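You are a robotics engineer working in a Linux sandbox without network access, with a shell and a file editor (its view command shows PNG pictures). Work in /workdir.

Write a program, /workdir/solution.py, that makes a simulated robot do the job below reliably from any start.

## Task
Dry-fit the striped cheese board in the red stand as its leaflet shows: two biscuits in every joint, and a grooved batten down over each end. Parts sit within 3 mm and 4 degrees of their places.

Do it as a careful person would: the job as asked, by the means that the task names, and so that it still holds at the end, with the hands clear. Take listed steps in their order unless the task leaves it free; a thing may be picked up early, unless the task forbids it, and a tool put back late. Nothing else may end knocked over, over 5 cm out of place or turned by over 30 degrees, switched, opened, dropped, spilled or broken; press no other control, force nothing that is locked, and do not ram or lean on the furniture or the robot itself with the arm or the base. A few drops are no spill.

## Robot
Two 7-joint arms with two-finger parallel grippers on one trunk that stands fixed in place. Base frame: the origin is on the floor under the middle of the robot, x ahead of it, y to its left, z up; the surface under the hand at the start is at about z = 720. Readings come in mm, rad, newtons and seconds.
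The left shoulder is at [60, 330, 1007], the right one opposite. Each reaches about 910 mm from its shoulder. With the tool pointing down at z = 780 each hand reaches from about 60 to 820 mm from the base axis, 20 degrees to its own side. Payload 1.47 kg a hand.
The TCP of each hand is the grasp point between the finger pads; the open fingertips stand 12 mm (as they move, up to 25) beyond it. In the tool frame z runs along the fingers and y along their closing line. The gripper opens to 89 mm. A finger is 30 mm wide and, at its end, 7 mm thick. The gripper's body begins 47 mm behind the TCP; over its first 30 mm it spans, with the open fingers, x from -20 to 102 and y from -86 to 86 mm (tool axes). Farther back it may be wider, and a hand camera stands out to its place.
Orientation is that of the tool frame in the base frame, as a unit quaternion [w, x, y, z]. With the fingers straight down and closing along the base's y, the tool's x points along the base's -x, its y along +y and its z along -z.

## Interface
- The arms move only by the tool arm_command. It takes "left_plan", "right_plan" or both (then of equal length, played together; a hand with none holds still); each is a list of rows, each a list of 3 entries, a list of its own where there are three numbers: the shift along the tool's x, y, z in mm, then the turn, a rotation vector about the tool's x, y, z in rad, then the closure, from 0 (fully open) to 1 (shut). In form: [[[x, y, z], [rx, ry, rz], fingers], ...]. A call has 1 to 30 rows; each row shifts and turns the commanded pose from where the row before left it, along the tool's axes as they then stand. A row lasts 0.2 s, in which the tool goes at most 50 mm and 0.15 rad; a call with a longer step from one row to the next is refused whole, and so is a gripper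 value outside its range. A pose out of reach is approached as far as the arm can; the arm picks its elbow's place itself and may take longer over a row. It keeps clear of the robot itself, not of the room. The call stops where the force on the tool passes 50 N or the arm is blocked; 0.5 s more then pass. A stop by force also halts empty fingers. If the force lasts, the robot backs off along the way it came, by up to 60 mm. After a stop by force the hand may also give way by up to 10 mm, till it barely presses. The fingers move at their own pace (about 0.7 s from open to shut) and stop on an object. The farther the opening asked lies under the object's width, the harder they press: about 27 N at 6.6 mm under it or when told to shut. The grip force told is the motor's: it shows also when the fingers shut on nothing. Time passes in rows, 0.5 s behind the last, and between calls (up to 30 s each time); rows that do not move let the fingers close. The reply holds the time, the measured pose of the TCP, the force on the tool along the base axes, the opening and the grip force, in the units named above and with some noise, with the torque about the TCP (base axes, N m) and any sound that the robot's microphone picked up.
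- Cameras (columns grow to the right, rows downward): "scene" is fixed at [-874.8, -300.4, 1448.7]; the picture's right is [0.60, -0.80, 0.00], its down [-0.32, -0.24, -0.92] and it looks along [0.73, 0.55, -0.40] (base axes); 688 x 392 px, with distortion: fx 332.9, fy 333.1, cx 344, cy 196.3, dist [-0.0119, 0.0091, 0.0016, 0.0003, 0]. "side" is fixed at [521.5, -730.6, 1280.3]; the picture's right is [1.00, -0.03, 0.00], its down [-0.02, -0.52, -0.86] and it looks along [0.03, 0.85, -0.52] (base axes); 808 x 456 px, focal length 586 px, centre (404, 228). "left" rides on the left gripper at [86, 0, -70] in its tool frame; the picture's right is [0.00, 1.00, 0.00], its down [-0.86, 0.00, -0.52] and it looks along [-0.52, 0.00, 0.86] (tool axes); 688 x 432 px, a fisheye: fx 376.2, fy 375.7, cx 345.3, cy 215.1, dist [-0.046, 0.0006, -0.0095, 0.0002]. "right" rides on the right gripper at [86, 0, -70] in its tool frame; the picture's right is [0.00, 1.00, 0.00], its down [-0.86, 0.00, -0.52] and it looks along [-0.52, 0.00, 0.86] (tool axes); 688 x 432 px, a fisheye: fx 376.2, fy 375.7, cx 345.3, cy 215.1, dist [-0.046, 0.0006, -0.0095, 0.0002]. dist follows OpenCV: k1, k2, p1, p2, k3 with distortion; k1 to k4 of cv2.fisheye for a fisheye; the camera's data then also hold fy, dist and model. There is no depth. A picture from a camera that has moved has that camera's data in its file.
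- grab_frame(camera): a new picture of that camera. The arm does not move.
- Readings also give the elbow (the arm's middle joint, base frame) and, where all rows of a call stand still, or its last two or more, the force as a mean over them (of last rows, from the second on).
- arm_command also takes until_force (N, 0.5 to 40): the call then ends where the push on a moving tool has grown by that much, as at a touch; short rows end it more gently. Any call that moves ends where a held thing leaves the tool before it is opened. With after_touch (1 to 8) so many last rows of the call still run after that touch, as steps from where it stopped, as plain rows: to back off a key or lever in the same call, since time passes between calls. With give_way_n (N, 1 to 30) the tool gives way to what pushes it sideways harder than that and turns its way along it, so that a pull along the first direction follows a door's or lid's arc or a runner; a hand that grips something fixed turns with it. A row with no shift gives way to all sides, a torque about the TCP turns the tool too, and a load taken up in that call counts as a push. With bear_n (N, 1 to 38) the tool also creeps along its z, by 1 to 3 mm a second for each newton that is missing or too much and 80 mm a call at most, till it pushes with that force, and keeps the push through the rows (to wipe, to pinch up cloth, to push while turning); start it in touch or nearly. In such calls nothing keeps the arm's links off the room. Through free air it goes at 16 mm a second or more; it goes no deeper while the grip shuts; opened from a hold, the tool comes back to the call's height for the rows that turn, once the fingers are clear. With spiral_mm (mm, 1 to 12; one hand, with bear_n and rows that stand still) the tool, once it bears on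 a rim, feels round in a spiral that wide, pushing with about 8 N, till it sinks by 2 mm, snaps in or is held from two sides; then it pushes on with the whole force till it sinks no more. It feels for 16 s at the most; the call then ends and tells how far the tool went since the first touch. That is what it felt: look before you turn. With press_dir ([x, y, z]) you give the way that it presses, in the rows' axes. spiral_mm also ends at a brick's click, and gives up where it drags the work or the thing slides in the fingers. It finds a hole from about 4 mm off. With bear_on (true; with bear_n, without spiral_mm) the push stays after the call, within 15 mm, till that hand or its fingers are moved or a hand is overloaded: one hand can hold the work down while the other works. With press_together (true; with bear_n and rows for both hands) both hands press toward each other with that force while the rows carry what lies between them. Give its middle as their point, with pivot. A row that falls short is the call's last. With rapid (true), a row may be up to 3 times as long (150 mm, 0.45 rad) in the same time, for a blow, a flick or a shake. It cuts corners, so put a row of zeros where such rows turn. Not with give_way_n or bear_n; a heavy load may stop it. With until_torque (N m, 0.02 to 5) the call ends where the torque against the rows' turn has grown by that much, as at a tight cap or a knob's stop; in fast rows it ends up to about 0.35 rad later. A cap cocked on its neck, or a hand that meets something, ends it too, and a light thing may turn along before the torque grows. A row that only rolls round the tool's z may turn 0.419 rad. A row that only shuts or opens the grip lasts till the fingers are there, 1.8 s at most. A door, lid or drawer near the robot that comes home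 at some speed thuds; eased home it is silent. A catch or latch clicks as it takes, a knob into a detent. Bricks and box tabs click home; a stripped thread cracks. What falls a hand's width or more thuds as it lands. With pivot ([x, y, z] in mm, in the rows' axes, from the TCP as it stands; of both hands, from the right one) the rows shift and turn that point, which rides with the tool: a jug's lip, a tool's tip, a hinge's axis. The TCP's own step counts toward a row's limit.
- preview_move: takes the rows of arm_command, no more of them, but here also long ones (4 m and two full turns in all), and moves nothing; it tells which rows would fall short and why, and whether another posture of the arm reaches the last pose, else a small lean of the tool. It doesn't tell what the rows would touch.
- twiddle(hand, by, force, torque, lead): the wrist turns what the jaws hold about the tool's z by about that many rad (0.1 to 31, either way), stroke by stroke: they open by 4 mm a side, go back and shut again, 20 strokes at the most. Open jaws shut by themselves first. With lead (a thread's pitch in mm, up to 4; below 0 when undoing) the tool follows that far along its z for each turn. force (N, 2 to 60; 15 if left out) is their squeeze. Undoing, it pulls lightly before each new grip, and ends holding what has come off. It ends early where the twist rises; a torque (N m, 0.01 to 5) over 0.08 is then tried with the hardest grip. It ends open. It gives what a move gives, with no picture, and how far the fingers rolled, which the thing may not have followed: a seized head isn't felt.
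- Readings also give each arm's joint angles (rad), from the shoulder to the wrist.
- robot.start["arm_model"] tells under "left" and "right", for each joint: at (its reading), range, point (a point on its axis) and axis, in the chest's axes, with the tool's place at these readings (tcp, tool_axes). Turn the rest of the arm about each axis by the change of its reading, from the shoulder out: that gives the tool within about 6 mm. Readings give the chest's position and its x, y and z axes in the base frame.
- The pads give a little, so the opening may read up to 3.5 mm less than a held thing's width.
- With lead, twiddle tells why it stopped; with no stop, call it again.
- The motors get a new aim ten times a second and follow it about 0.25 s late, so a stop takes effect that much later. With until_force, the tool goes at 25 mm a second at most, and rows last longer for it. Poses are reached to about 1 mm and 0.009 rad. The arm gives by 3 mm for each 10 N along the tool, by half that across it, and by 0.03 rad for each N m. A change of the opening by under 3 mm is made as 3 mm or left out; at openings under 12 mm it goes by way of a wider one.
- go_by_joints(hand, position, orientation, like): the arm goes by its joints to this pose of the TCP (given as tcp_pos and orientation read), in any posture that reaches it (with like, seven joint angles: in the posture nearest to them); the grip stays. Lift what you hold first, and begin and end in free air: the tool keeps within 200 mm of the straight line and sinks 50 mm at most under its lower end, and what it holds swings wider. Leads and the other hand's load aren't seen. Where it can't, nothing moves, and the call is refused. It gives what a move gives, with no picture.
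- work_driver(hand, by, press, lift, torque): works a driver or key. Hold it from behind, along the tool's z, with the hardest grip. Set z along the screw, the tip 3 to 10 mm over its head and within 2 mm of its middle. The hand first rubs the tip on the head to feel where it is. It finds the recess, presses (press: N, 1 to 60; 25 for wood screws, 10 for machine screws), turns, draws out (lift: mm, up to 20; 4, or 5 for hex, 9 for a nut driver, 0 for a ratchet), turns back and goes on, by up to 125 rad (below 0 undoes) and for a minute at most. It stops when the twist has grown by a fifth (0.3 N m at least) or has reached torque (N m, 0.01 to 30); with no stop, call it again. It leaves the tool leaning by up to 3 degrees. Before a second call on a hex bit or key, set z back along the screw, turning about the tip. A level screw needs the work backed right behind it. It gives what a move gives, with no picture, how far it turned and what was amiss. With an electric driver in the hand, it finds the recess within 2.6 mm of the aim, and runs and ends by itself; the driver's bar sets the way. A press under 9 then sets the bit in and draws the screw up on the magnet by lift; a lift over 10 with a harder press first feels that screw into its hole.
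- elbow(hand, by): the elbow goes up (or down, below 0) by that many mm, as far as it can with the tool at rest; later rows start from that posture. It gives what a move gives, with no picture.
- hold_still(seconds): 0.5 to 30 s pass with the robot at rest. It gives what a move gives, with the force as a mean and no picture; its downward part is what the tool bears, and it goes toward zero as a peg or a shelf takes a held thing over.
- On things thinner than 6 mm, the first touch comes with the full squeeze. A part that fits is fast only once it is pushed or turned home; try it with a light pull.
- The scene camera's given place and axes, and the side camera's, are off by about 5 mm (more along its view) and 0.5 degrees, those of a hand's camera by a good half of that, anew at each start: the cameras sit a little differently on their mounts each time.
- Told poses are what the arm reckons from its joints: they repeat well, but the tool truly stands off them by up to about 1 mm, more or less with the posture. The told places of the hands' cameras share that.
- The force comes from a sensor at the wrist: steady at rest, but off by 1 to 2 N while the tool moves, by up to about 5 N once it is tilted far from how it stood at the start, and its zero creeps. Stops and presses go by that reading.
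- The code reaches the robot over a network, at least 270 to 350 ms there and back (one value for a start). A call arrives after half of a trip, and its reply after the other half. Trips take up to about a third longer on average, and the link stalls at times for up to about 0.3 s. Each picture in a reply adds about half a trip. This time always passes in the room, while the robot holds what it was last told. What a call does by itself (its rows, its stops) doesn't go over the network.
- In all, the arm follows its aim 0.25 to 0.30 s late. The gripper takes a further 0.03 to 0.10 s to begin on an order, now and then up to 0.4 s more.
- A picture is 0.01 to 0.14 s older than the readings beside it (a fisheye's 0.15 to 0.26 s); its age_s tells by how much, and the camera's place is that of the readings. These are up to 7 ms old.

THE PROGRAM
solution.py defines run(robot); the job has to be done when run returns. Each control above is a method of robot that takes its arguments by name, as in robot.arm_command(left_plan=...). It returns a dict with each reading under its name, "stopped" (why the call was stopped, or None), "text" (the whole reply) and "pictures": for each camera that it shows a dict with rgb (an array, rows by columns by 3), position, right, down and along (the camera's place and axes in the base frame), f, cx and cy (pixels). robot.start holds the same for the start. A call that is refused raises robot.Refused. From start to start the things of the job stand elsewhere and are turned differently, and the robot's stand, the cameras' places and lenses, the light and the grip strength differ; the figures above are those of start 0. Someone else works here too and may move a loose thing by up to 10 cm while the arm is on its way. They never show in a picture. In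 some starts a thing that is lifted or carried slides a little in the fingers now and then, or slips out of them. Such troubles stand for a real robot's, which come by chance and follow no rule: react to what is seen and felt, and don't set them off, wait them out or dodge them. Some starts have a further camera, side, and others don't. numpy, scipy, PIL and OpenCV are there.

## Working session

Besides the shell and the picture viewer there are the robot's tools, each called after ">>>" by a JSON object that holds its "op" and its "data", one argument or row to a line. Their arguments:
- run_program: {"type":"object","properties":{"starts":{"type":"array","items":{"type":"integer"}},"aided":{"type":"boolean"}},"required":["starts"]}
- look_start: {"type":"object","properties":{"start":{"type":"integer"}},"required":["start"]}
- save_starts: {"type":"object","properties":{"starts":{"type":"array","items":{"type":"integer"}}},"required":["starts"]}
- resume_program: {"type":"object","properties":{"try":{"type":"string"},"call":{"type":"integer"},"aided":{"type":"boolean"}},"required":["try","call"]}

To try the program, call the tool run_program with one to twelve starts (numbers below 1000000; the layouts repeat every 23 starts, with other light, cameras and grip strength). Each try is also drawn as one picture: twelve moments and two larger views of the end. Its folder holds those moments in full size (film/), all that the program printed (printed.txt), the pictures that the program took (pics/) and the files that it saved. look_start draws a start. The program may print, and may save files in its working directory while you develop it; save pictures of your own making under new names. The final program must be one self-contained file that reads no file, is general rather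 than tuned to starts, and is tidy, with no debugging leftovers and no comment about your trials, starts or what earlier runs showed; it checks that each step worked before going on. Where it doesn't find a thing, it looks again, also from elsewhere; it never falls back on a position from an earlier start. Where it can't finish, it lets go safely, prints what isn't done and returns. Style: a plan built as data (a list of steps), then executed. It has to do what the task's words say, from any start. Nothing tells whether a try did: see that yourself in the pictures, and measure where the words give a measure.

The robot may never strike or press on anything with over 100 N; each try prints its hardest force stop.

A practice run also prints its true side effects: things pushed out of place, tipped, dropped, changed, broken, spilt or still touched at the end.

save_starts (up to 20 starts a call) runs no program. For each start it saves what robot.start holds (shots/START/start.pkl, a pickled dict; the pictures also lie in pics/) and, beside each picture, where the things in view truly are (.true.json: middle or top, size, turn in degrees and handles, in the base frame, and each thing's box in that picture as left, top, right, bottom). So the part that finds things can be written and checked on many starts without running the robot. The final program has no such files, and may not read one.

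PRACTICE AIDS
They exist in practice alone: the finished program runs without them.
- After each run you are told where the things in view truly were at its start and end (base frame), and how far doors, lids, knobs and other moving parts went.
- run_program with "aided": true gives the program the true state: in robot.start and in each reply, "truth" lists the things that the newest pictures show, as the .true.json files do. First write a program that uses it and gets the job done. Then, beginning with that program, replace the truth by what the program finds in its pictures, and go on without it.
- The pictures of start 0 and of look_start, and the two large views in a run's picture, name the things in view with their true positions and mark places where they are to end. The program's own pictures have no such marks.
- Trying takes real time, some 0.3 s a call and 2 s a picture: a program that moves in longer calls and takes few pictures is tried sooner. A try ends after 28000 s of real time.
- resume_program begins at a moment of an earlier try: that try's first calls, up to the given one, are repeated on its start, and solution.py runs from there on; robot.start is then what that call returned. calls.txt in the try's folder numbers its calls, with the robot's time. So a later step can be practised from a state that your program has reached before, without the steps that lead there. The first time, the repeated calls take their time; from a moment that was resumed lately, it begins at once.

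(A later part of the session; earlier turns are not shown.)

```bash
cd /workdir && cat src/40_plan.py
```

```text
# ---------------------------------------------------------------- choosing grips

SIDES = [Pose(R=np.round(R)) for R in Rotation.create_group("O").as_matrix()]
BODY_POINTS = np.concatenate([box.points(10.0) for box in BODY[:3]])
FINGER_ROOM = 6.0  # between each open finger and the part
LIFT = 35.0
TIPPED = (0, 8, -8, 15, -15, 22, -22)  # degrees by which the fingers may tip a stave on the bench as they shut
EASED = (0, 1, -1, 2, -2, 3, -3, 4, -4)  # degrees by which a part may be tilted on its way into a joint


@dataclass(eq=False)
class Grip:
    hand: Hand
    tool: Pose  # in the part's axes
    width: float  # 0 for a push with shut fingers
    depth: float
    cost: float


@dataclass(eq=False)
class Hold:
    """A grip on a part in one pose, which may be tilted from its resting pose for the arm to reach it."""
    grip: Grip
    part: Part
    tilt: float
    lift: float
    cost: float

    def tool(self, height=0.0):
        tool = tilted(self.part, self.tilt) * self.grip.tool
        return tool.shifted(way_up(self.part, tool) * height)

    @property
    def opening(self):
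        tipping = self.part.free * STAVE[2] * abs(math.sin(math.radians(self.tilt)))
        return self.grip.width and self.grip.width + 2 * FINGER_ROOM + tipping

    def is_clear(self, obstacles):
        hull = Hull(self.opening)
        return all(self.grip.hand.clearance(self.tool(height), hull, obstacles) >= 0
                   for height in np.linspace(0, self.lift, 4))


def tilted(part, degrees):
    """A part's pose when it is tilted about the edge by which it rests or enters its joint."""
    if not degrees:
        return part.pose
    half, angle = part.kind.shape.half, math.radians(degrees)
    pivot, R = np.array([half[0] - 4.0, 0, -half[2]]), turn(np.eye(3)[part.kind.slack_axis] * angle)
    return part.pose * Pose(pivot - R @ pivot + UP * half[1] * abs(math.sin(angle)), R)


def way_up(part, tool):
    """The direction in which a part is lifted: along the finger pads, unless something guides it."""
    return unit(UP - tool.R[2, 1] * tool.R[:, 1]) if part.free else UP


def body_is_clear(half, tool):
    """Whether the gripper's body keeps off the part that it grips."""
    return Box(Pose(), half).distance(tool.to_base(BODY_POINTS)).min() > 5.0


def side_grips(hands, kind, side, leans, spots):
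    """Grips from the side that is the z of this frame, with the camera toward its x."""
    half = np.abs(side.R.T) @ kind.shape.half
    for (i, lean), (j, (along, depth)) in itertools.product(enumerate(np.radians(leans)), enumerate(spots)):
        R = orientation(0, 0, lean)
        tips = np.array([along, 0, half[2] - depth + FINGER_WIDTH / 2 * abs(math.sin(lean))])
        tool = Pose(tips - FINGER_REACH * R[:, 2], R)
        _, down, ahead = (tool * NOMINAL_MOUNT).to_local(half * [1, 0, 1])
        if body_is_clear(half, tool):
            cost = i + j + 4.0 * (abs(down) > 0.58 * ahead)
            yield from (Grip(hand, side * tool, 2 * half[1], depth, cost) for hand in hands)


def fitting_grips(hands, kind):
    """The grips with which a part can go into the board."""
    return [grip for twin in Part(kind, Pose()).twins(2) for grip in side_grips(hands, kind, twin, kind.leans, kind.spots)]


def carrying_grips(hands, part):
    """Grips from above on a part as it rests."""
    grips = []
    for side in SIDES:
        half = np.abs(side.R.T) @ part.kind.shape.half
        if (part.pose * side).R[2, 2] > 0.7 and half[1] < 20.0:
            spots = [(-share * half[0], min(19.0, 2 * half[2] - 2.0)) for share in ((0, 0.35, 0.7) if half[0] > 50 else (0,))]
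            grips += side_grips(hands, part.kind, side, (25, 12, 38, 0), spots)
    return grips


def rescue_grips(hands, part):
    """Grips from above on a part that lies anyhow. A leaning tool takes it with the lower corners of its pads."""
    half, upward, grips = part.kind.shape.half, part.pose.R[2], []
    length = half * (half > 50)
    for across in (*np.eye(3), *-np.eye(3)):
        width, slope = 2 * abs(across @ half), across @ upward
        if width > 60 or abs(slope) > 0.6:
            continue
        up = unit(upward - slope * across)
        shares = (0, 0.35, -0.35, 0.65, -0.65, 0.85, -0.85) if length.any() else (0,)
        for share, degrees, below in itertools.product(shares, (0, 5, -5, 15, -15, 30, -30, 45, -45, 58, -58), (6.0, 0.0)):
            lean = math.radians(degrees)
            R = np.column_stack([np.cross(across, up), across, up]) @ orientation(0, 0, lean)
            inset = min(6.0, (below / 2 + 1.2) / abs(math.sin(lean))) if degrees else FINGER_WIDTH / 2
            beyond = (below - inset * abs(math.sin(lean))) / math.cos(lean)
            tool = Pose(share * length, R) * Pose([np.sign(lean) * (FINGER_WIDTH / 2 - inset), 0, beyond - finger_reach(width)])
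            if body_is_clear(half, tool):
                cost = abs(degrees) / (30.0 if below else 8.0) + 2.0 * abs(share) + 2.0 * (below == 0)
                grips += [Grip(hand, tool, width, below, cost) for hand in hands]
    return grips


def holds(grips, parts, tilts, lift):
    """The ways in which these grips reach a part in one of these poses, straight up from it too; cheapest first."""
    found = []
    for part, tilt in itertools.product(parts, tilts):
        pose = tilted(part, tilt)
        for grip in grips:
            hand, tool = grip.hand, pose * grip.tool
            if tool.R[2, 2] < -0.3:
                stretch = max(hand.stretch(tool), hand.stretch(tool.shifted(way_up(part, tool) * lift)))
                if stretch <= MOST_STRETCH:
                    twist = abs(math.remainder(tool.yaw + 0.8 * hand.mirror, math.tau))
                    across = -hand.mirror * tool.p[1] / 200.0
                    strain = max(0.0, stretch - EASY_STRETCH) / 5.0 + max(0.0, twist - 1.0) + max(0.0, across)
                    found.append(Hold(grip, part, tilt, lift, strain + abs(tilt) * (0.25 if part.free else 3.0)))
    return sorted(found, key=lambda hold: hold.cost)


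def taking_holds(grips, part):
    on_edge = part.kind.slack_axis == 0 and not part.fallen
    return holds(grips, [part], (TIPPED if part.free else EASED) if on_edge else (0,), LIFT)


def fitting_holds(grips, place):
    return holds(grips, [Part(place.kind, pose) for pose in place.twins(2)], EASED, place.kind.travel + 6.0)


@dataclass
class Transfer:
    take: Hold
    put: Hold

    @property
    def cost(self):
        return self.take.grip.cost + self.take.cost + self.put.cost


def cheapest_transfer(takes, puts, obstacles):
    """The cheapest pair of holds with the same grip that both keep clear."""
    by_grip, clear = {}, functools.cache(lambda hold: hold.is_clear(obstacles))
    for put in puts:
        by_grip.setdefault(put.grip, []).append(put)
    transfers = [Transfer(take, put) for take in takes for put in by_grip.get(take.grip, ())]
    return next((t for t in sorted(transfers, key=lambda t: t.cost) if clear(t.take) and clear(t.put)), None)


def plan_fitting(hands, part, place, obstacles):
    """How one hand brings a part from where it is to its place in the board, if any can."""
    grips = fitting_grips(hands, part.kind)
    return cheapest_transfer(taking_holds(grips, part), fitting_holds(grips, place), obstacles)


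class Room:
    """How far each place on the bare bench is from anything else."""

    def __init__(self, bare, obstacles):
        free = bare & ~np.any([box.distance(PlanView.grid(box.pose.p[2])) < 0 for box in obstacles], axis=0)
        self.map = distance_transform_edt(free) * PlanView.PITCH

    @staticmethod
    def look_up(image, points):
        return map_coordinates(image, ((points[..., :2] - PlanView.place(0, 0)) / PlanView.PITCH).T, order=0, mode="nearest")

    def round(self, outlines):
        """The least room round each outline of points."""
        return self.look_up(self.map, outlines).min(0)

    def detour(self):
        """How far each place is from the front of the bench between the hands, going round whatever stands on it."""
        straight = np.linalg.norm(PlanView.grid(0.0)[..., :2] - MEETING_POINTS[0][:2], axis=-1)
        reached, detour = straight < 60.0, straight / 3.0
        for _ in range(80):
            reached = binary_dilation(reached, iterations=4, mask=self.map > 10.0)
            detour += 4 * PlanView.PITCH * ~reached
        return detour

    def hardship(self, outline):
        """How hard a part with this outline is to get."""
        return self.look_up(self.detour, outline).mean() / 6.0 - 0.7 * min(self.round(outline), 60.0)

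    def spots(self, part):
        """Places where a part could stand, or a fallen one lie, each with the room round it."""
        rest = laid_level(part.kind.shape, Pose(R=part.pose.R if part.fallen else None), BENCH_Z)
        outline = part.kind.shape.box(rest).points(20.0)
        nudges = np.array(list(itertools.product(range(0, 40, 10), range(0, 50, 10), [0])))
        for yaw, *corner in itertools.product(np.radians(range(0, 360, 30)), range(500, 680, 40), range(-300, 450, 50), [0]):
            rooms = self.round((corner + nudges)[:, None] + outline @ turn(UP * yaw).T)
            if rooms.max() > 16.0:
                yield Part(part.kind, Pose.level(corner + nudges[rooms.argmax()], yaw) * rest, True, part.fallen), rooms.max()


def best_grips(candidates, obstacles, count=3):
    """A few cheap, clear holds for each hand and way round."""
    groups = {}
    for hold in sorted(candidates, key=lambda hold: hold.grip.cost + hold.cost):
        group = groups.setdefault((hold.grip.hand, *np.sign(np.round(hold.grip.tool.R[:, 1]))), {})
        if len(group) < count and hold.grip not in group and hold.is_clear(obstacles):
            group[hold.grip] = hold
    return [hold for group in groups.values() for hold in group.values()]


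def plan_setting_aside(takes, place, spots, hands, obstacles, later_obstacles):
    """How a part gets to one of these spots on the bench, from where it can later go to its place."""
    fits = best_grips(fitting_holds(fitting_grips(hands, place.kind), place), later_obstacles)
    options = []
    for spot, room in spots:
        downs = [Transfer(take, put) for take in takes for put in holds([take.grip], [spot], (0,), LIFT)]
        ups = [Transfer(take, fit) for fit in fits for take in holds([fit.grip], [spot], (0,), LIFT)]
        if downs and ups:
            down, up = min(downs, key=lambda t: t.cost), min(ups, key=lambda t: t.cost)
            options.append((down.cost + up.cost + max(0.0, 60.0 - room) / 8.0, down, up))
    return next((down for _, down, up in sorted(options, key=lambda option: option[0])
                 if down.put.is_clear(obstacles) and up.take.is_clear(later_obstacles)), None)


def plan_laying_out(takes, spots, obstacles):
    """How a fallen part gets to a roomy spot between the hands."""
    transfers = [(take.grip.cost + take.cost + put.cost + abs(spot.pose.p[1]) / 40.0 + max(0.0, 70.0 - room) / 6.0, Transfer(take, put))
                 for spot, room in spots for take in takes for put in holds([take.grip], [spot], (0,), LIFT)]
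    return next((transfer for _, transfer in sorted(transfers, key=lambda t: t[0]) if transfer.put.is_clear(obstacles)), None)


def drag_shifts(part, along, room, obstacles):
    """The shifts that bring a fallen part more into the open when it is pressed this far along its length, each with
    what it gains. An end can only be pulled, and the rest then trails."""
    half = part.kind.shape.half
    length = part.pose.R @ (half * (half > 50))
    spine = part.pose.p + np.outer(np.linspace(along - 0.4 * along, along, 3) if along else np.linspace(-0.9, 0.9, 7), length)
    gaps = [min(box.distance(spine).min(), np.median(half)) - 1.5 for box in obstacles]
    for yaw in 2 * ALL_YAWS[::2]:
        way = np.array([math.cos(yaw), math.sin(yaw), 0])
        for shift in np.outer(np.arange(6.0, 200.0, 6.0), way) if along * (way @ length) > -20.0 else ():
            if any(box.distance(spine + shift).min() < gap for box, gap in zip(obstacles, gaps)) or spine[:, 0].min() + shift[0] < 520:
                break
            gain = room.hardship(spine) - room.hardship(spine + shift) - np.linalg.norm(shift) / 15.0
            if gain > 0 and np.linalg.norm(shift) > 20:
                yield gain, shift


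def pressing_holds(hands, part, along, obstacles):
    """How a corner of the shut fingers can be set on a fallen part, this far along its length."""
    half, grips = part.kind.shape.half, []
    top = part.pose.to_base(along * half * (half > 50)) + UP * np.min(half / (np.abs(part.pose.R[2]) + 1e-9))
    for azimuth, lean in itertools.product(2 * ALL_YAWS[::4], np.radians([20, 35, 50, 62])):
        tool = Pose(top, orientation(azimuth, 0, lean)) * Pose([FINGER_WIDTH / 2, 0, -FINGER_REACH])
        grips += [Grip(hand, part.pose.inverse() * tool, 0.0, 0.0, lean) for hand in hands]
    return best_grips(holds(grips, [part], (0,), LIFT), obstacles)


def plan_drag(hands, part, room, obstacles):
    """How shut fingers slide a fallen part straight to where it is easier to get: their hold and the shift."""
    options, hull = [], Hull(0.0)
    for along in (0, 0.85, -0.85) if part.kind.shape.half.max() > 50 else (0,):
        presses = sorted(pressing_holds(hands, part, along, obstacles), key=lambda press: press.cost + press.grip.cost)
        options += [(gain, presses, shift) for gain, shift in drag_shifts(part, along, room, obstacles) if presses]
    for _, presses, shift in sorted(options, key=lambda option: -option[0]):
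        for press in presses:
            hand, tools = press.grip.hand, [press.tool().shifted(shift * share) for share in np.linspace(1, 0, 10)]
            if hand.stretch(tools[0]) <= MOST_STRETCH and all(hand.clearance(tool, hull, obstacles) >= 0 for tool in tools):
                return press, shift
    return None


# ---------------------------------------------------------------- passing a part from hand to hand

MEETING_POINTS = [(560, 0, 880), (540, 0, 950), (520, 0, 1020)]
MEETING_TURNS = [(0, -25, 0), (0, -5, 0), (0, -45, 0), (0, -25, 30), (0, -25, -30)]  # degrees about x, y and z


@dataclass
class Handover:
    take: Hold  # of the giving hand
    meeting: Pose  # of the part
    grip: Grip  # of the other hand
    put: Hold  # with that grip, which may have the part upside down


def can_meet(giving, taking):
    """Whether two grips on one part leave room for each other, coming and going."""
    if not -0.8 < giving.tool.R[:, 2] @ taking.tool.R[:, 2] < 0.45:
        return False
    hull = Hull(taking.width + 2 * FINGER_ROOM)
    boxes = [box.grown(8.0) for box in BODY] + finger_boxes(giving.width) + finger_boxes(giving.width + 2 * FINGER_ROOM)
    for giver, taker in ((0, 0), (0, RUN_UP / 2), (RUN_UP / 2, 0)):
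        points = backed_off(giving.tool, giver).to_local(backed_off(taking.tool, taker).to_base(hull.points))
        if any(np.any(box.distance(points) < hull.room + 2.0) for box in boxes):
            return False
    return True


def meeting_poses(giving, taking):
    """Poses of a part in which each hand comes from its own side, and the taking hand's camera looks down."""
    a, b = giving.tool.R[:, 2], taking.tool.R[:, 2]
    level = Rotation.align_vectors([-UP, [0, taking.hand.mirror, 0]], [a + b, a - b])[0]
    for point, degrees in itertools.product(MEETING_POINTS, MEETING_TURNS):
        R = (Rotation.from_euler("xyz", degrees, degrees=True) * level).as_matrix()
        if (R @ taking.tool.R @ NOMINAL_MOUNT.R)[2, 2] < -0.3:
            yield Pose(point - R @ (giving.tool.p + taking.tool.p) / 2, R)


def plan_handover(takes, place, hands, obstacles):
    """How a part gets from one of these holds into the other hand, in a grip with which that hand can fit it."""
    fits = best_grips(fitting_holds(fitting_grips(hands, place.kind), place), obstacles)
    pairs = [Transfer(take, fit) for take in takes for fit in fits if take.grip.hand is not fit.grip.hand]
    pairs.sort(key=lambda pair: pair.cost + pair.put.grip.cost)
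    for pair, twin in itertools.product(pairs, Part(place.kind, Pose()).twins(0)):
        grips = pair.take.grip, replace(pair.put.grip, tool=twin * pair.put.grip.tool)
        for meeting in meeting_poses(*grips) if can_meet(*grips) else ():
            if all(grip.hand.can_take(meeting * grip.tool, Part(place.kind, grip.tool.inverse()), obstacles) for grip in grips):
                return Handover(pair.take, meeting, grips[1], pair.put)
    return None
```

```bash
cd /workdir && cat src/16_parts.py src/20_find.py
```

```text
# ---------------------------------------------------------------- the parts and the leaflet

@dataclass(eq=False)
class Kind:
    """A kind of part and how it is handled."""
    name: str
    wood: str
    shape: Shape
    symmetries: tuple  # the axes about which a half turn leaves it the same
    leans: tuple  # of the tool toward its far end, in degrees, best first
    spots: tuple  # for the fingertips, best first: how far along it and how far down its sides
    slack_axis: int  # about which it may be tilted a little as it goes in
    travel: float  # how far it goes down into its joint
    push: float  # the force that seats it, in N

    @property
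    def outline(self):
        """Its shape without what tells its sides apart."""
        return BATTEN_OUTLINE if self.shape is BATTEN_SHAPE else self.shape


def stave_kind(name, wood, symmetries):
    spots = tuple((along, 19.0) for along in (0, -15, 15, -30, 30, -45))
    return Kind(name, wood, STAVE_SHAPE, symmetries, (38, 44, 50, 56, 30), spots, 0, POCKET[2], 8.0)


BOTTOM_STAVE = stave_kind("slotted walnut stave", "walnut", (2,))
TOP_STAVE = stave_kind("plain walnut stave", "walnut", (2,))
MAPLE_STAVE = stave_kind("maple stave", "maple", (0, 1, 2))
CHERRY_STAVE = stave_kind("cherry stave", "cherry", (0, 1, 2))
OVAL_BISCUIT = Kind("biscuit", "beech", BISCUIT_SHAPE, (0, 1, 2), (40, 46, 52, 58, 32, 24), ((3, 9.0),),
                    0, BISCUIT[2] / 2, 4.0)
GROOVED_BATTEN = Kind("batten", "oak", BATTEN_SHAPE, (0,), (42, 36, 48, 54, 30, 60, 68), ((-2, 48), (-2, 60), (-2, 72)),
                      2, BATTEN[2], 8.0)


@dataclass(eq=False)
class Part:
    kind: Kind
    pose: Pose
    free: bool = False  # not in a rack, holder or joint
    fallen: bool = False  # not upright

    @property
    def box(self):
        return self.kind.shape.box(self.pose)

    @property
    def floor(self):
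        """The height from which it is in sight."""
        return 2.0 + (BENCH_Z if self.free else HOLDER_Z if self.kind is GROOVED_BATTEN else BENCH_Z + RACK[2] - 1.0)

    def carried(self, frame):
        return Part(self.kind, frame * self.pose)

    def twins(self, axis):
        """Its pose, and that after a half turn about this axis if it would look the same then."""
        return [self.pose, *[self.pose.half_turned(axis)] * (axis in self.kind.symmetries)]


@dataclass(eq=False)
class Step:
    """One step of the leaflet: a part, at its place in the stand's axes."""
    name: str
    part: Part


def leaflet_steps():
    steps, floor = [], STAND[2] / 2 - POCKET[2]
    for level, kind in enumerate((BOTTOM_STAVE, MAPLE_STAVE, CHERRY_STAVE, MAPLE_STAVE, TOP_STAVE)):
        joint = floor + level * STAVE[2]
        for end, way in (("left", 1), ("right", -1)) if level else ():
            steps.append(Step(f"{end} biscuit of joint {level}", Part(OVAL_BISCUIT, Pose([way * SLOT_OFFSET, 0, joint]))))
        steps.append(Step(f"stave {level + 1}, the {kind.name}", Part(kind, Pose([0, 0, joint + STAVE[2] / 2]))))
    batten = Pose([-(STAVE[0] + BATTEN[0]) / 2 - BATTEN_PLAY, 0, floor + BATTEN[2] / 2])
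    for end, yaw in (("right", 0.0), ("left", math.pi)):
        steps.append(Step(f"{end} batten", Part(GROOVED_BATTEN, Pose(R=turn(UP * yaw)) * batten)))
    return steps


# ---------------------------------------------------------------- finding things on the bench

FARTHEST_X = 865.0  # that a hand can get a part from; the leaflet with its drawings stands beyond
ALL_YAWS = np.radians(np.arange(0.0, 180.0, 3.0))


def chroma(colours):
    """Redness and blueness, free of brightness."""
    logs = np.log(np.asarray(colours) + 6.0)
    return np.stack([logs[..., 0] - logs[..., 1], logs[..., 2] - logs[..., 1]], -1)


class PlanView:
    """The bench as seen from straight above, resampled from one picture at chosen heights."""

    PITCH = 2.0
    X = np.arange(440.0, 960.0, PITCH)
    Y = np.arange(-620.0, 660.0, PITCH)

    def __init__(self, view):
        self.view = view
        colours, seen = self.at(BENCH_Z)
        tints = chroma(colours)
        near = seen & ((self.X > 500) & (self.X < 840))[:, None] & (np.abs(self.Y) < 400)
        green = near & (tints.sum(-1) < np.percentile(tints.sum(-1)[near], 60)) & (tints[..., 0] < 0.05)
        green &= np.linalg.norm(tints - np.median(tints[green], axis=0), axis=-1) < 0.1
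        self.bench = np.median(colours[green], axis=0)

    def at(self, z):
        colours, seen = self.view.sample(self.grid(z))
        return cv2.GaussianBlur(colours, (0, 0), 0.6), seen

    def tints(self, z):
        """Redness, blueness and brightness against the bench, and where they are seen."""
        colours, seen = self.at(z)
        shift = chroma(colours) - chroma(self.bench)
        return shift[..., 0], shift[..., 1], colours.sum(-1) / self.bench.sum(), seen

    @classmethod
    def grid(cls, z):
        x, y = np.meshgrid(cls.X, cls.Y, indexing="ij")
        return np.stack([x, y, np.full_like(x, z)], -1)

    @classmethod
    def place(cls, row, column):
        return np.array([cls.X[0] + row * cls.PITCH, cls.Y[0] + column * cls.PITCH])


def ramp(value, low, high):
    return np.clip((value - low) / (high - low), 0.0, 1.0)


# How much a colour, given as redness, blueness and brightness against the bench, looks like each material.
MATERIALS = {
    "maple": lambda r, b, v: ramp(v, 1.04, 1.2) * ramp(r, 0.38, 0.3),
    "cherry": lambda r, b, v: ramp(r, 0.25, 0.33) * ramp(b, -0.14, -0.21) * ramp(v, 0.4, 0.55),
    "walnut": lambda r, b, v: ramp(r, 0.22, 0.3) * ramp(r, 0.72, 0.6) * ramp(b, -0.26, -0.18) * ramp(v, 1.1, 0.95),
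    "red": lambda r, b, v: ramp(r, 0.5, 0.65) * ramp(b, -0.2, -0.1),
    "blue": lambda r, b, v: ramp(b, 0.15, 0.28) * ramp(v, 1.0, 0.85) * ramp(r, 0.25, 0.15),
    "beech": lambda r, b, v: ramp(r - b, 0.1, 0.35),
    "oak": lambda r, b, v: ramp(r, 0.18, 0.26) * ramp(b, -0.08, -0.16),
    "not bench": lambda r, b, v: np.maximum(ramp(np.hypot(r, b), 0.06, 0.12), ramp(v, 1.15, 1.27)),
}


def material_map(plans, material, z):
    """How far the pictures that see a place at this height agree on the material there."""
    total, count = 0.0, 0.0
    for plan in plans:
        *tints, seen = plan.tints(z)
        total, count = total + MATERIALS[material](*tints) * seen, count + seen
    return (total / np.maximum(count, 1)).astype(np.float32)


def column_map(plans, material, heights):
    """Where the material may stand through all of these heights: no picture shows anything else there."""
    column, count = 1.0, 0
    for plan, z in itertools.product(plans, heights):
        *tints, seen = plan.tints(z)
        column, count = np.minimum(column, np.where(seen, MATERIALS[material](*tints), 1.0)), count + seen
    return (column * (count >= len(heights))).astype(np.float32)


def find_bars(image, length, width, count, yaws, least=0.3):
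    """The best separate places (score, xy, yaw) of a bar of this size in a plan image."""
    flank = 7.0
    half = int((math.hypot(length, width) / 2 + flank) / PlanView.PITCH) + 1
    x, y = np.mgrid[-half:half + 1, -half:half + 1] * PlanView.PITCH
    scores = []
    for yaw in yaws:
        along, across = np.abs(x * math.cos(yaw) + y * math.sin(yaw)), np.abs(y * math.cos(yaw) - x * math.sin(yaw))
        outside = np.maximum(along - length / 2, across - width / 2)
        core, rim = ramp(outside, 0.5, -1.5), ramp(outside, 0.5, 2.5) * (outside < flank)
        kernel = (core / core.sum() - rim / rim.sum()).astype(np.float32)
        scores.append(cv2.filter2D(image, -1, kernel, borderType=cv2.BORDER_CONSTANT))
    best, which = np.max(scores, axis=0) * (PlanView.X < FARTHEST_X)[:, None], np.argmax(scores, axis=0)
    bars = []
    while len(bars) < count and best.max() > least:
        cell = np.unravel_index(best.argmax(), best.shape)
        xy, yaw = PlanView.place(*cell), yaws[which[cell]]
        bars.append((float(best[cell]), xy, yaw))
        local = Pose.level([*xy, 0], yaw).to_local(PlanView.grid(0.0))
        best[(np.abs(local[..., 0]) < 0.75 * length + 8) & (np.abs(local[..., 1]) < width + 6)] = 0
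    return bars


# Lines along the faces that have slots or a groove. The outer two run beside the recess.
SLOT_LINES = np.array([[[end * SLOT_OFFSET + x, y, STAVE[2] / 2] for end in (1, -1) for x in np.linspace(-20, 20, 12)]
                       for y in (-5.5, -1.2, 0, 1.2, 5.5)])
GROOVE_LINES = np.array([[[BATTEN[0] / 2 - 1, y, z] for z in np.linspace(-70, 70, 24)] for y in (-7, -3, 0, 3, 7)])


def recess_contrasts(views, pose, lines):
    """For each picture that shows this face of a part: how much darker it is where its recess would be."""
    for view in views:
        colours, seen = view.sample(pose.to_base(lines))
        if seen.all(0).sum() >= 8 and unit(pose.to_local(view.camera.p)) @ unit(lines.mean((0, 1))) > 0.18:
            level = colours[:, seen.all(0)].sum(-1).mean(1)
            yield 1.0 - level[1:4].min() / level[[0, 4]].min()


def groove_contrast(views, batten):
    """How far the place of the groove in a batten's upper end differs in colour from the wood beside it."""
    patch = np.array([[x, y, BATTEN[2] / 2] for x in (-2, 0, 2) for y in (-2, 0, 2)])
    total = 0.0
    for view in views:
        colours, seen = view.sample(batten.to_base([patch + [(BATTEN[0] - GROOVE[0]) / 2, 0, 0], patch - [2, 0, 0]]))
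        total += seen.all() * np.abs(np.diff(np.log(colours.mean(1) + 6.0), axis=0)).sum()
    return total


def locate_standing_batten(views, middle, shift):
    """Locates a batten that stands near a place, turned any way."""
    fits = [locate_resting(views, BATTEN_SHAPE, Pose.level(middle, yaw), shift, 0.3, HOLDER_Z + 2) for yaw in 2 * ALL_YAWS[::5]]
    pose, share = max(fits, key=lambda fit: edge_strength(views, BATTEN_SHAPE, fit[0], HOLDER_Z + 2))
    return max((pose, pose.half_turned()), key=lambda way: groove_contrast(views, way)), share


class Survey:
    """What a few pictures from above show on the bench."""

    def __init__(self, views):
        self.views, self.plans = views, [PlanView(view) for view in views]
        self.bare = np.zeros((len(PlanView.X), len(PlanView.Y)), bool)
        for plan in self.plans:
            *tints, seen = plan.tints(BENCH_Z)
            self.bare |= seen & (MATERIALS["not bench"](*tints) < 0.5)

    def bare_share(self, box, near, far):
        """How much bare bench there is between these distances from a box's footprint."""
        distance = box.distance(PlanView.grid(box.pose.p[2]))
        ring = (distance > near) & (distance < far)
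        return self.bare[ring].sum() / max(ring.sum(), 1)

    def nearest_views(self, point):
        return sorted(self.views, key=lambda view: np.linalg.norm(view.camera.p - point))[:2]

    def refined(self, shape, guess):
        """A level thing's pose from the picture that shows its top best, and the share of its edges found."""
        pose, share = best_fit(locate_top([view], shape, guess, (22.0, 4.0, 4.0), 0.04) for view in self.nearest_views(guess.p))
        return Pose.level([*pose.p[:2], guess.p[2]], pose.yaw), share

    def stand(self):
        """The stand's pose, with its x to the robot's left."""
        image = material_map(self.plans, "red", BENCH_Z + STAND[2])
        for _, xy, yaw in find_bars(image, *STAND[:2], 1, ALL_YAWS, least=0.5):
            pose, share = self.refined(STAND_SHAPE, Pose.level([*xy, BENCH_Z + STAND[2] / 2], yaw))
            if share > 0.5:
                return pose
        return None

    def rack(self):
        """The blue biscuit rack, as a box."""
        blue = (material_map(self.plans, "blue", BENCH_Z + RACK[2]) > 0.4).astype(np.uint8)
        blue = cv2.morphologyEx(blue, cv2.MORPH_CLOSE, np.ones((11, 11), np.uint8))
        blue = cv2.morphologyEx(blue, cv2.MORPH_OPEN, np.ones((25, 25), np.uint8))
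        contours, _ = cv2.findContours(blue, cv2.RETR_EXTERNAL, cv2.CHAIN_APPROX_SIMPLE)
        contours = [c for c in contours if 0.5 < cv2.contourArea(c) * PlanView.PITCH ** 2 / RACK[:2].prod() < 1.5]
        if not contours:
            return None
        (column, row), _, degrees = cv2.minAreaRect(max(contours, key=cv2.contourArea))
        return Box(Pose.level([*PlanView.place(row, column), BENCH_Z + RACK[2] / 2], -math.radians(degrees)), RACK / 2)

    def staves(self, wanted, taken):
        """As many of the wanted kinds of stave as stand on edge on the bench, clear of the boxes taken."""
        z, bars, staves = BENCH_Z + STAVE[2], [], []
        standing = column_map(self.plans, "not bench", (BENCH_Z + 2, z - 2))
        for wood in sorted({kind.wood for kind in wanted}):
            image = material_map(self.plans, wood, z) * standing
            bars += [(score, wood, Pose.level([*xy, z - STAVE[2] / 2], yaw))
                     for score, xy, yaw in find_bars(image, STAVE[0] + TONGUE[0], STAVE[1], 5, ALL_YAWS, least=0.4)]
        wanted = list(wanted)
        for _, wood, guess in sorted(bars, key=lambda bar: -bar[0]):
            box, kinds = STAVE_SHAPE.box(guess), [kind for kind in wanted if kind.wood == wood]
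            if not kinds or self.bare_share(box, 5, 30) < 0.3 or any(box.gap(other) < -4 for other in taken):
                continue
            pose, share = self.refined(STAVE_SHAPE, guess)
            slots_up = next(recess_contrasts(self.nearest_views(pose.p), pose, SLOT_LINES), 0.0) > 0.2
            kind = min(kinds, key=lambda k: (k is TOP_STAVE) == slots_up)
            upside_down = wood == "walnut" and (kind is TOP_STAVE) == slots_up
            if share > 0.65:
                staves.append(Part(kind, pose, True, upside_down))
                wanted.remove(kind)
                taken = [*taken, box]
        return staves

    def biscuits(self, rack, slots, count, taken):
        """The biscuits that stand in the rack, and in one of its slots if those are known."""
        grid = PlanView.grid(BISCUIT_RACKED_Z)
        inside = np.all([rack.grown([-3, -3, 9]).distance(grid) < 0, *[box.distance(grid) > 8 for box in taken]], axis=0)
        image = (material_map(self.plans, "beech", BISCUIT_RACKED_Z + 4) * inside).astype(np.float32)
        yaws = rack.pose.yaw + np.array([0.0, math.pi / 2])
        biscuits = [Part(OVAL_BISCUIT, Pose.level([*xy, BISCUIT_RACKED_Z], yaw))
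                    for _, xy, yaw in find_bars(image, BISCUIT[0] - 4, BISCUIT[1] + 1, count + 2, yaws, least=0.25)]
        return [biscuit for biscuit in biscuits
                if not slots or any(slot.distance(biscuit.box.corners()).max() < 5.0 for slot in slots)][:count]

    def battens(self, count, holder, taken):
        """The battens that stand in their holder or on the bench."""
        image = column_map(self.plans, "oak", np.linspace(HOLDER_Z + 20, BENCH_Z + BATTEN[2] - 3, 5))
        battens = []
        for _, xy, _ in find_bars(image, *BATTEN[:2], 8, ALL_YAWS[::5], least=0.5):
            free = holder is not None and holder.distance([*xy, holder.pose.p[2]]) > 0
            guess = Part(GROOVED_BATTEN, Pose([*xy, BENCH_Z + BATTEN[2] / 2 if free else BATTEN_RACKED_Z]))
            apart = all(box.distance(guess.pose.p) > 20 for box in taken)
            if len(battens) < count and apart and self.bare_share(guess.box, 30, 70) > 0.3:
                pose, share = locate_standing_batten(self.nearest_views(guess.pose.p), guess.pose.p, 3.0)
                if share > (0.45 if free else 0.3):
                    battens.append(Part(GROOVED_BATTEN, Pose.level(guess.pose.p, pose.yaw), free))
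        return battens

    def parts(self, wanted, rack, slots, holder, taken):
        """As many of the wanted parts as are to be seen."""
        return (self.staves([kind for kind in wanted if kind.shape is STAVE_SHAPE], taken)
                + self.biscuits(rack, slots, wanted.count(OVAL_BISCUIT), taken)
                + self.battens(wanted.count(GROOVED_BATTEN), holder, taken))


def holder_of(battens):
    """The block in which two battens stand."""
    if len(battens) < 2:
        return None
    a, b = (batten.pose.p[:2] for batten in battens)
    return Box(Pose.level([*(a + b) / 2, HOLDER_Z - HOLDER[2] / 2], math.atan2(*(b - a)[::-1])), HOLDER / 2)
```

```bash
cd /workdir && cat src/00_head.py src/28_arm.py src/30_hand.py
```

```text
"""Dry-fits the striped cheese board in the red stand. Lengths are in mm, angles in rad unless named in degrees."""

import contextlib
import copy
import functools
import itertools
import math
from collections import Counter
from dataclasses import dataclass, replace

import cv2
import numpy as np
from scipy.ndimage import binary_dilation, distance_transform_edt, gaussian_filter1d, label, map_coordinates, minimum_filter1d
from scipy.optimize import least_squares
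from scipy.spatial.transform import Rotation

UP = np.array([0.0, 0.0, 1.0])

# The kit. A part's own axes start in its middle and run, as it sits in the board, along the board, across it and up.
# A batten's x points out of its groove.
BENCH_Z = 720.0
STAND = np.array([260.0, 70.0, 20.0])
POCKET = np.array([236.0, 20.0, 12.0])
STAVE = np.array([180.0, 18.0, 34.0])
TONGUE = np.array([8.0, 5.0])
SLOT_OFFSET = 48.0
BISCUIT = np.array([56.0, 4.0, 23.0])
BISCUIT_RACKED_Z = BENCH_Z + 17.3
RACK = np.array([158.0, 158.0, 11.0])
BATTEN = np.array([26.0, 18.0, 170.0])
GROOVE = np.array([10.2, 10.0])  # at the ends, where it flares
LIP_CHAMFER = 1.3
BATTEN_PLAY = 0.7
BATTEN_RACKED_Z = BENCH_Z + 91.0
HOLDER = np.array([154.0, 50.0, 26.0])
HOLDER_Z = BENCH_Z + HOLDER[2]

# ---------------------------------------------------------------- the arm's joints

SHOULDER = np.array([60.0, 330.0, 1007.0])
WRIST_BEHIND, WRIST_OFFSET = 247.0, 76.0
EASY_STRETCH, MOST_STRETCH = 625.0, 643.0  # from the shoulder to the wrist joint; the arm is straight at 650


class Arm:
    """A model of the arm that foresees which posture a move of the tool leads to."""

    def __init__(self, start, side):
        model, chest = start["arm_model"][side], Pose(start["chest position"], np.transpose(start["chest axes"]))
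        self.at, self.limits = np.array(model["at"]), np.array(model["range"])
        self.points, self.axes = chest.to_base(model["point"]), np.array(model["axis"]) @ chest.R.T
        self.tool = chest * Pose(model["tcp"], np.transpose(model["tool_axes"]))

    def place(self, joints):
        """The tool's pose, and a point on each joint's axis and its direction."""
        frame, points, axes = Pose(), [], []
        for point, axis, R in zip(self.points, self.axes, turn(self.axes * (joints - self.at)[:, None])):
            points.append(frame.to_base(point))
            axes.append(frame.R @ axis)
            frame = frame * Pose(point - R @ point, R)
        return frame * self.tool, np.array(points), np.array(axes)

    def follow(self, joints, poses):
        """The posture in which the least joint motion through the poses ends; None if it gets cramped on the way."""
        for goal in poses:
            for _ in range(12):
                tool, points, axes = self.place(joints)
                error = np.concatenate([goal.p - tool.p, 300.0 * turn_between(tool.R, goal.R)])
                if np.linalg.norm(error) < 2.0:
                    break
                jacobian = np.vstack([np.cross(axes, tool.p - points).T, 300.0 * axes.T])
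                step = jacobian.T @ np.linalg.solve(jacobian @ jacobian.T + 25.0 * np.eye(6), error)
                joints = joints + step / max(1.0, np.abs(step).max() / 0.2)
            else:
                return None
            elbow_low = points[3, 2] < (points[0, 2] + points[5, 2]) / 2 + 20.0
            if elbow_low or np.any(np.abs(joints - self.limits.mean(1)) > np.ptp(self.limits, axis=1) / 2 - 0.15):
                return None
        return joints


# ---------------------------------------------------------------- moving a hand

FINGERS_DOWN = np.diag([1.0, -1.0, -1.0])
ROW_SHIFT, ROW_TURN, MOST_ROWS = 42.0, 0.14, 30
WIDE_BERTH, RUN_UP = 15.0, 45.0
REST_POSTURE = np.array([-0.1, 0.0, -0.1, 2.02, 0.0, 0.89, -0.2])  # the upper arm stands upright
FRESH_POSTURES = np.array([[-0.1, -0.3, -0.1, 2.15, 0.0, 0.89, -0.2], [0.7, -0.4, -0.9, 2.15, -0.3, 0.9, 0.0],
                           [-0.9, -0.4, 0.7, 2.15, 0.3, 0.9, -0.4]])  # elbow up, out and in


class Mishap(Exception):
    """Something went otherwise than planned; the step may be tried again."""


def orientation(azimuth, pitch, lean):
    """Fingers down and the camera toward the azimuth; then pitched sideways, and leant to point under the camera."""
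    return Rotation.from_euler("ZXY", [azimuth, pitch, -lean]).as_matrix() @ FINGERS_DOWN


def stance_of(tool, azimuth_near):
    """A tool pose as position, azimuth, pitch and lean."""
    azimuth, pitch, lean = Rotation.from_matrix(tool.R @ FINGERS_DOWN).as_euler("ZXY")
    return np.array([*tool.p, azimuth_near + math.remainder(azimuth - azimuth_near, math.tau), pitch, -lean])


def backed_off(tool, by=RUN_UP):
    return tool * Pose([0, 0, -by])


def between_pads(pose):
    """A pose in tool axes, centred and squared as the closing fingers leave it."""
    across = pose.R[:, np.abs(pose.R[1]).argmax()]
    return Pose(pose.p * [1, 0, 1], turn(np.cross(across * np.sign(across[1]), [0, 1, 0])) @ pose.R)


class Hull:
    """Points over the gripper, at one opening or several, and its load, in tool axes, each with the room that it needs."""

    def __init__(self, openings, load=None):
        groups = [(BODY, 22.0, 6.0), ([load.box] if load else [], 8.0, 1.0)]
        for fingers in map(finger_boxes, np.atleast_1d(openings)):
            groups += [(fingers[:6], 6.0, 1.5), (fingers[6:], 14.0, 4.0)]
        clouds = [(box.points(spacing), room) for boxes, spacing, room in groups for box in boxes]
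        self.points = np.concatenate([points for points, _ in clouds])
        self.room = np.concatenate([np.full(len(points), room) for points, room in clouds])


class Hand:
    """One arm with its gripper and camera."""

    def __init__(self, robot, side):
        self.robot, self.side = robot, side
        self.mirror = 1.0 if side == "left" else -1.0
        self.shoulder = SHOULDER * [1, self.mirror, 1]
        self.arm, self.mount, self.bench = Arm(robot.start, side), NOMINAL_MOUNT, None
        self.rest = self.arm.place(REST_POSTURE)[0]
        self.closure, self.load, self.grip_width, self.origin = 0.0, None, 0.0, None
        self.height_error = 0.0  # of the readings
        self.read(robot.start)
        self.aim = self.tool
        self.azimuth = stance_of(self.tool, self.mirror * self.joints[6])[3]

    def read(self, reply):
        w, x, y, z = reply[self.side + "_orientation"]
        self.tool = Pose(reply[self.side + "_tcp_pos"], Rotation.from_quat([x, y, z, w]).as_matrix()).raised(-self.height_error)
        self.force = np.array(reply[self.side + "_ft_force"])
        self.opening = reply[self.side + "_gripper_width"]
        self.joints = np.array(reply[self.side + "_joint angles"])
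        self.stopped = reply["stopped"]

    def allow_for(self, height_error):
        self.height_error += height_error
        self.tool, self.aim = self.tool.raised(-height_error), self.aim.raised(-height_error)

    # Room and reach

    def stretch(self, tool):
        wrist = tool.to_local(self.shoulder) + [0, 0, WRIST_BEHIND]
        return math.hypot(math.hypot(wrist[0], wrist[1]) - WRIST_OFFSET, wrist[2])

    def within_reach(self, tool):
        """The pose, drawn in toward the shoulder as far as it has to be."""
        while self.stretch(tool) > MOST_STRETCH:
            inward = (self.shoulder - tool.to_base([0, 0, -WRIST_BEHIND])) * [1, 1, 0.2]
            tool = tool.shifted(2.0 * inward / np.linalg.norm(inward))
        return tool

    def clearance(self, tool, hull, obstacles):
        """The least room to spare between the bench or an obstacle and the gripper, its load or the forearm."""
        wrist = tool.to_base([0, 0, -WRIST_BEHIND])
        points = np.concatenate([tool.to_base(hull.points), wrist + np.outer([0.1, 0.2, 0.3], self.shoulder - wrist)])
        room = np.concatenate([hull.room, [55.0] * 3])
        least = min(WIDE_BERTH, np.min(points[:, 2] - room) - BENCH_Z)
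        for box in obstacles:
            near = np.abs(points - box.pose.p).max(1) < np.linalg.norm(box.half) + room + WIDE_BERTH
            if near.any():
                least = min(least, np.min(box.distance(points[near]) - room[near]))
        return least

    def hull(self):
        """The gripper as it travels. Nothing may get between empty fingers, which may still be opening."""
        widest = max(self.opening, (1.0 - self.closure) * FULL_OPENING)
        return Hull(self.opening if self.load else np.arange(widest, -1.0, -44.0), self.load)

    def boxes(self):
        """The gripper and its load as obstacles for the other hand."""
        return [box.carried(self.tool) for box in BODY + finger_boxes(self.opening) + ([self.load.box] if self.load else [])]

    # Moves

    def play(self, poses, step=ROW_SHIFT, **options):
        """Takes the tool through the poses. A pose given twice makes it stand still for a row."""
        rows = []
        for pose in poses:
            start, spin = self.aim, Rotation.from_matrix(self.aim.R.T @ pose.R).as_rotvec()
            count = max(1, math.ceil(max(np.linalg.norm(pose.p - start.p) / step, np.linalg.norm(spin) / ROW_TURN)))
            for k in range(1, count + 1):
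                rows.append([self.aim.to_local(self.aim.p + (pose.p - start.p) / count).tolist(),
                             (spin / count).tolist(), self.closure])
                self.aim = Pose(start.p + (pose.p - start.p) * k / count, start.R @ turn(spin * k / count))
            self.azimuth = stance_of(pose, self.azimuth)[3]
        for first in range(0, len(rows), MOST_ROWS):
            self.read(self.robot.arm_command(**{self.side + "_plan": rows[first:first + MOST_ROWS]}, **options))
            if self.stopped:
                break
        if self.stopped or self.miss(self.aim) > 5.0:
            self.aim = self.tool
        self.check_load()

    def miss(self, goal):
        """How far the fingers, or the ends of a stave in them, are from where they should be."""
        return np.linalg.norm(goal.p - self.tool.p) + 60.0 * np.linalg.norm(turn_between(goal.R, self.tool.R))

    def check_load(self):
        if self.load and self.closure == 1.0 and self.opening < 0.5 * self.grip_width:
            name, self.load = self.load.kind.name, None
            raise Mishap(f"the {name} has left the {self.side} hand")

    def routes(self, start, end):
        """Ways between two stances, two poses to a row: straight, or up, across and down at growing heights."""
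        ways = [[start, end]]
        for lift in (0, 30, 60, 100, 150, 210):
            height = max(start[2], end[2]) + lift
            ways.append([start, *[np.where(np.arange(6) == 2, height, s) for s in (start, end)], end])
        for way in ways:
            legs = []
            for a, b in zip(way, way[1:]):
                rows = max(np.linalg.norm(b[:3] - a[:3]) / ROW_SHIFT, np.linalg.norm(b[3:] - a[3:]) / ROW_TURN)
                if rows > 1e-3:
                    stances = np.linspace(a, b, 2 * math.ceil(rows * 1.02) + 1)[1:]
                    legs.append([self.within_reach(Pose(s[:3], orientation(*s[3:]))) for s in stances])
            yield legs

    def way(self, start, azimuth, goal, obstacles):
        """The rows of the lowest way between two poses that gives the obstacles a wide berth."""
        hull = self.hull()
        ends = [(end.p, self.clearance(end, hull, obstacles)) for end in (start, goal)]
        best, best_spare = None, -np.inf
        for legs in self.routes(stance_of(start, azimuth), stance_of(goal, -0.4 * self.mirror)):
            spare = 0.0
            for pose in itertools.chain(*legs):
                wanted = min(WIDE_BERTH, *[room + 0.3 * np.linalg.norm(pose.p - p) for p, room in ends]) - 1.0
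                room = self.clearance(pose, hull, obstacles)
                spare = min(spare, room - wanted if room > min(0.0, ends[0][1] - 0.5) else -np.inf)
                if spare <= best_spare:
                    break
            if spare > best_spare:
                best, best_spare = legs, spare
            if spare == 0.0:
                break
        if best is None:
            raise Mishap(f"the {self.side} hand has no clear way")
        return [pose for leg in best for pose in (*leg[1::2], leg[-1])] + [goal]

    def ease(self, joints, poses):
        """0 if the arm gets cramped on its way through the poses, 1 if it does on its way back to rest, else 2."""
        joints = self.arm.follow(joints, poses)
        if joints is None:
            return 0
        home = next(self.routes(stance_of(poses[-1], -0.4 * self.mirror), stance_of(self.rest, 0.0)))
        joints = self.arm.follow(joints, itertools.chain(*home))
        return 1 if joints is None or joints[5] < 0 else 2

    def can_take(self, tool, load, obstacles):
        """Whether the hand can bring a load to this pose with ease and with room all round."""
        if self.stretch(tool) > EASY_STRETCH or self.clearance(tool, Hull(STAVE[2], load), obstacles) < WIDE_BERTH:
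            return False
        way = next(self.routes(stance_of(self.rest, 0.0), stance_of(tool, -0.4 * self.mirror)))
        return self.ease(FRESH_POSTURES[0], list(itertools.chain(*way))) == 2

    def travel(self, goal, obstacles, then=()):
        """Goes to a pose, from which it can then go through further ones. Where the arm would get cramped, it first
        takes a fresh posture."""
        goal = self.within_reach(goal)
        way, fresh = self.way(self.aim, self.azimuth, goal, obstacles), None
        best = self.ease(self.joints, [*way, *then])
        for posture in FRESH_POSTURES:
            if best < 2:
                ease = self.ease(posture, [*self.way(self.arm.place(posture)[0], 0.0, goal, obstacles), *then])
                best, fresh = (ease, posture) if ease > best else (best, fresh)
        if fresh is not None:
            self.take_posture(fresh, obstacles)
            way = self.way(self.aim, self.azimuth, goal, obstacles)
        self.play(way)
        if self.miss(goal) > 6.0:
            raise Mishap(f"the {self.side} hand did not arrive ({self.stopped or 'out of reach'})")

    def retire(self, obstacles):
        """Goes to its rest. Where it is hemmed in, it first backs out."""
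        try:
            way = self.way(self.aim, self.azimuth, self.rest, obstacles)
        except Mishap:
            self.play([self.within_reach(backed_off(self.aim))], 12.0)
            way = self.way(self.aim, self.azimuth, self.rest, obstacles)
        self.play(way)

    def take_posture(self, joints, obstacles):
        """Unwinds the arm, by way of its rest. If the robot finds no way from there, the arm stays as it is."""
        self.retire(obstacles)
        tool = self.arm.place(joints)[0]
        x, y, z, w = Rotation.from_matrix(tool.R).as_quat().tolist()
        with contextlib.suppress(self.robot.Refused):
            self.read(self.robot.elbow(hand=self.side, by=100.0))
            self.read(self.robot.go_by_joints(hand=self.side, position=tool.raised(self.height_error).p.tolist(),
                                              orientation=[w, x, y, z], like=joints.tolist()))
            self.aim = tool if self.miss(tool) < 5.0 else self.tool
        self.check_load()

    def settle(self, goal, away, tolerance=0.7):
        """Goes to a nearby pose closely. Tiny moves stall in the joints, so each correction backs away first."""
        self.play([goal] * 3)
        for _ in range(2):
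            if self.miss(goal) > tolerance:
                self.aim = self.tool
                self.play([goal.shifted(away * 10.0), goal, goal, goal])

    def feel(self, goal, force, step=4.0):
        """Goes to a pose slowly, and stops at a touch."""
        self.play([goal], step, until_force=force)
        return bool(self.stopped)

    def open(self, opening, wait=True):
        """Sets the opening, now or during the next move."""
        self.closure, self.load = 1.0 - min(opening / FULL_OPENING, 1.0), None
        if wait and abs(self.opening - opening) > 2.0:
            self.play([self.aim])

    def shut(self, part, width):
        """Grips a part, given in the base frame, across this width."""
        self.closure = 1.0
        self.play([self.aim])
        if not -3.5 < self.opening - width < 2.0 or self.opening < 1.5:
            raise Mishap(f"the {self.side} hand did not get the {part.kind.name} (opening {self.opening:.1f})")
        self.load, self.grip_width = Part(part.kind, between_pads(self.tool.inverse() * part.pose)), width

    def held(self):
        return self.load.carried(self.tool)

    # Pictures

    def look_from(self, tool, obstacles, then=()):
        """A view from this tool pose, or from as far above it as there is room."""
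        hull = self.hull()
        poses = (self.within_reach(tool.raised(height)) for height in range(0, 100, 8))
        self.travel(next((pose for pose in poses if self.clearance(pose, hull, obstacles) > 3.0), tool), obstacles, then)
        return self.view()

    def picture(self):
        return self.robot.grab_frame(camera=self.side)["pictures"][self.side]

    def view(self, picture=None, tool=None):
        """A new view, or that of a picture taken earlier from this tool pose."""
        picture, tool = picture or self.picture(), tool or self.tool
        fingers = [box.grown(0.7).carried(tool) for box in finger_boxes(self.opening)]
        return View(picture, tool * self.mount, self.bench).behind(fingers)
```

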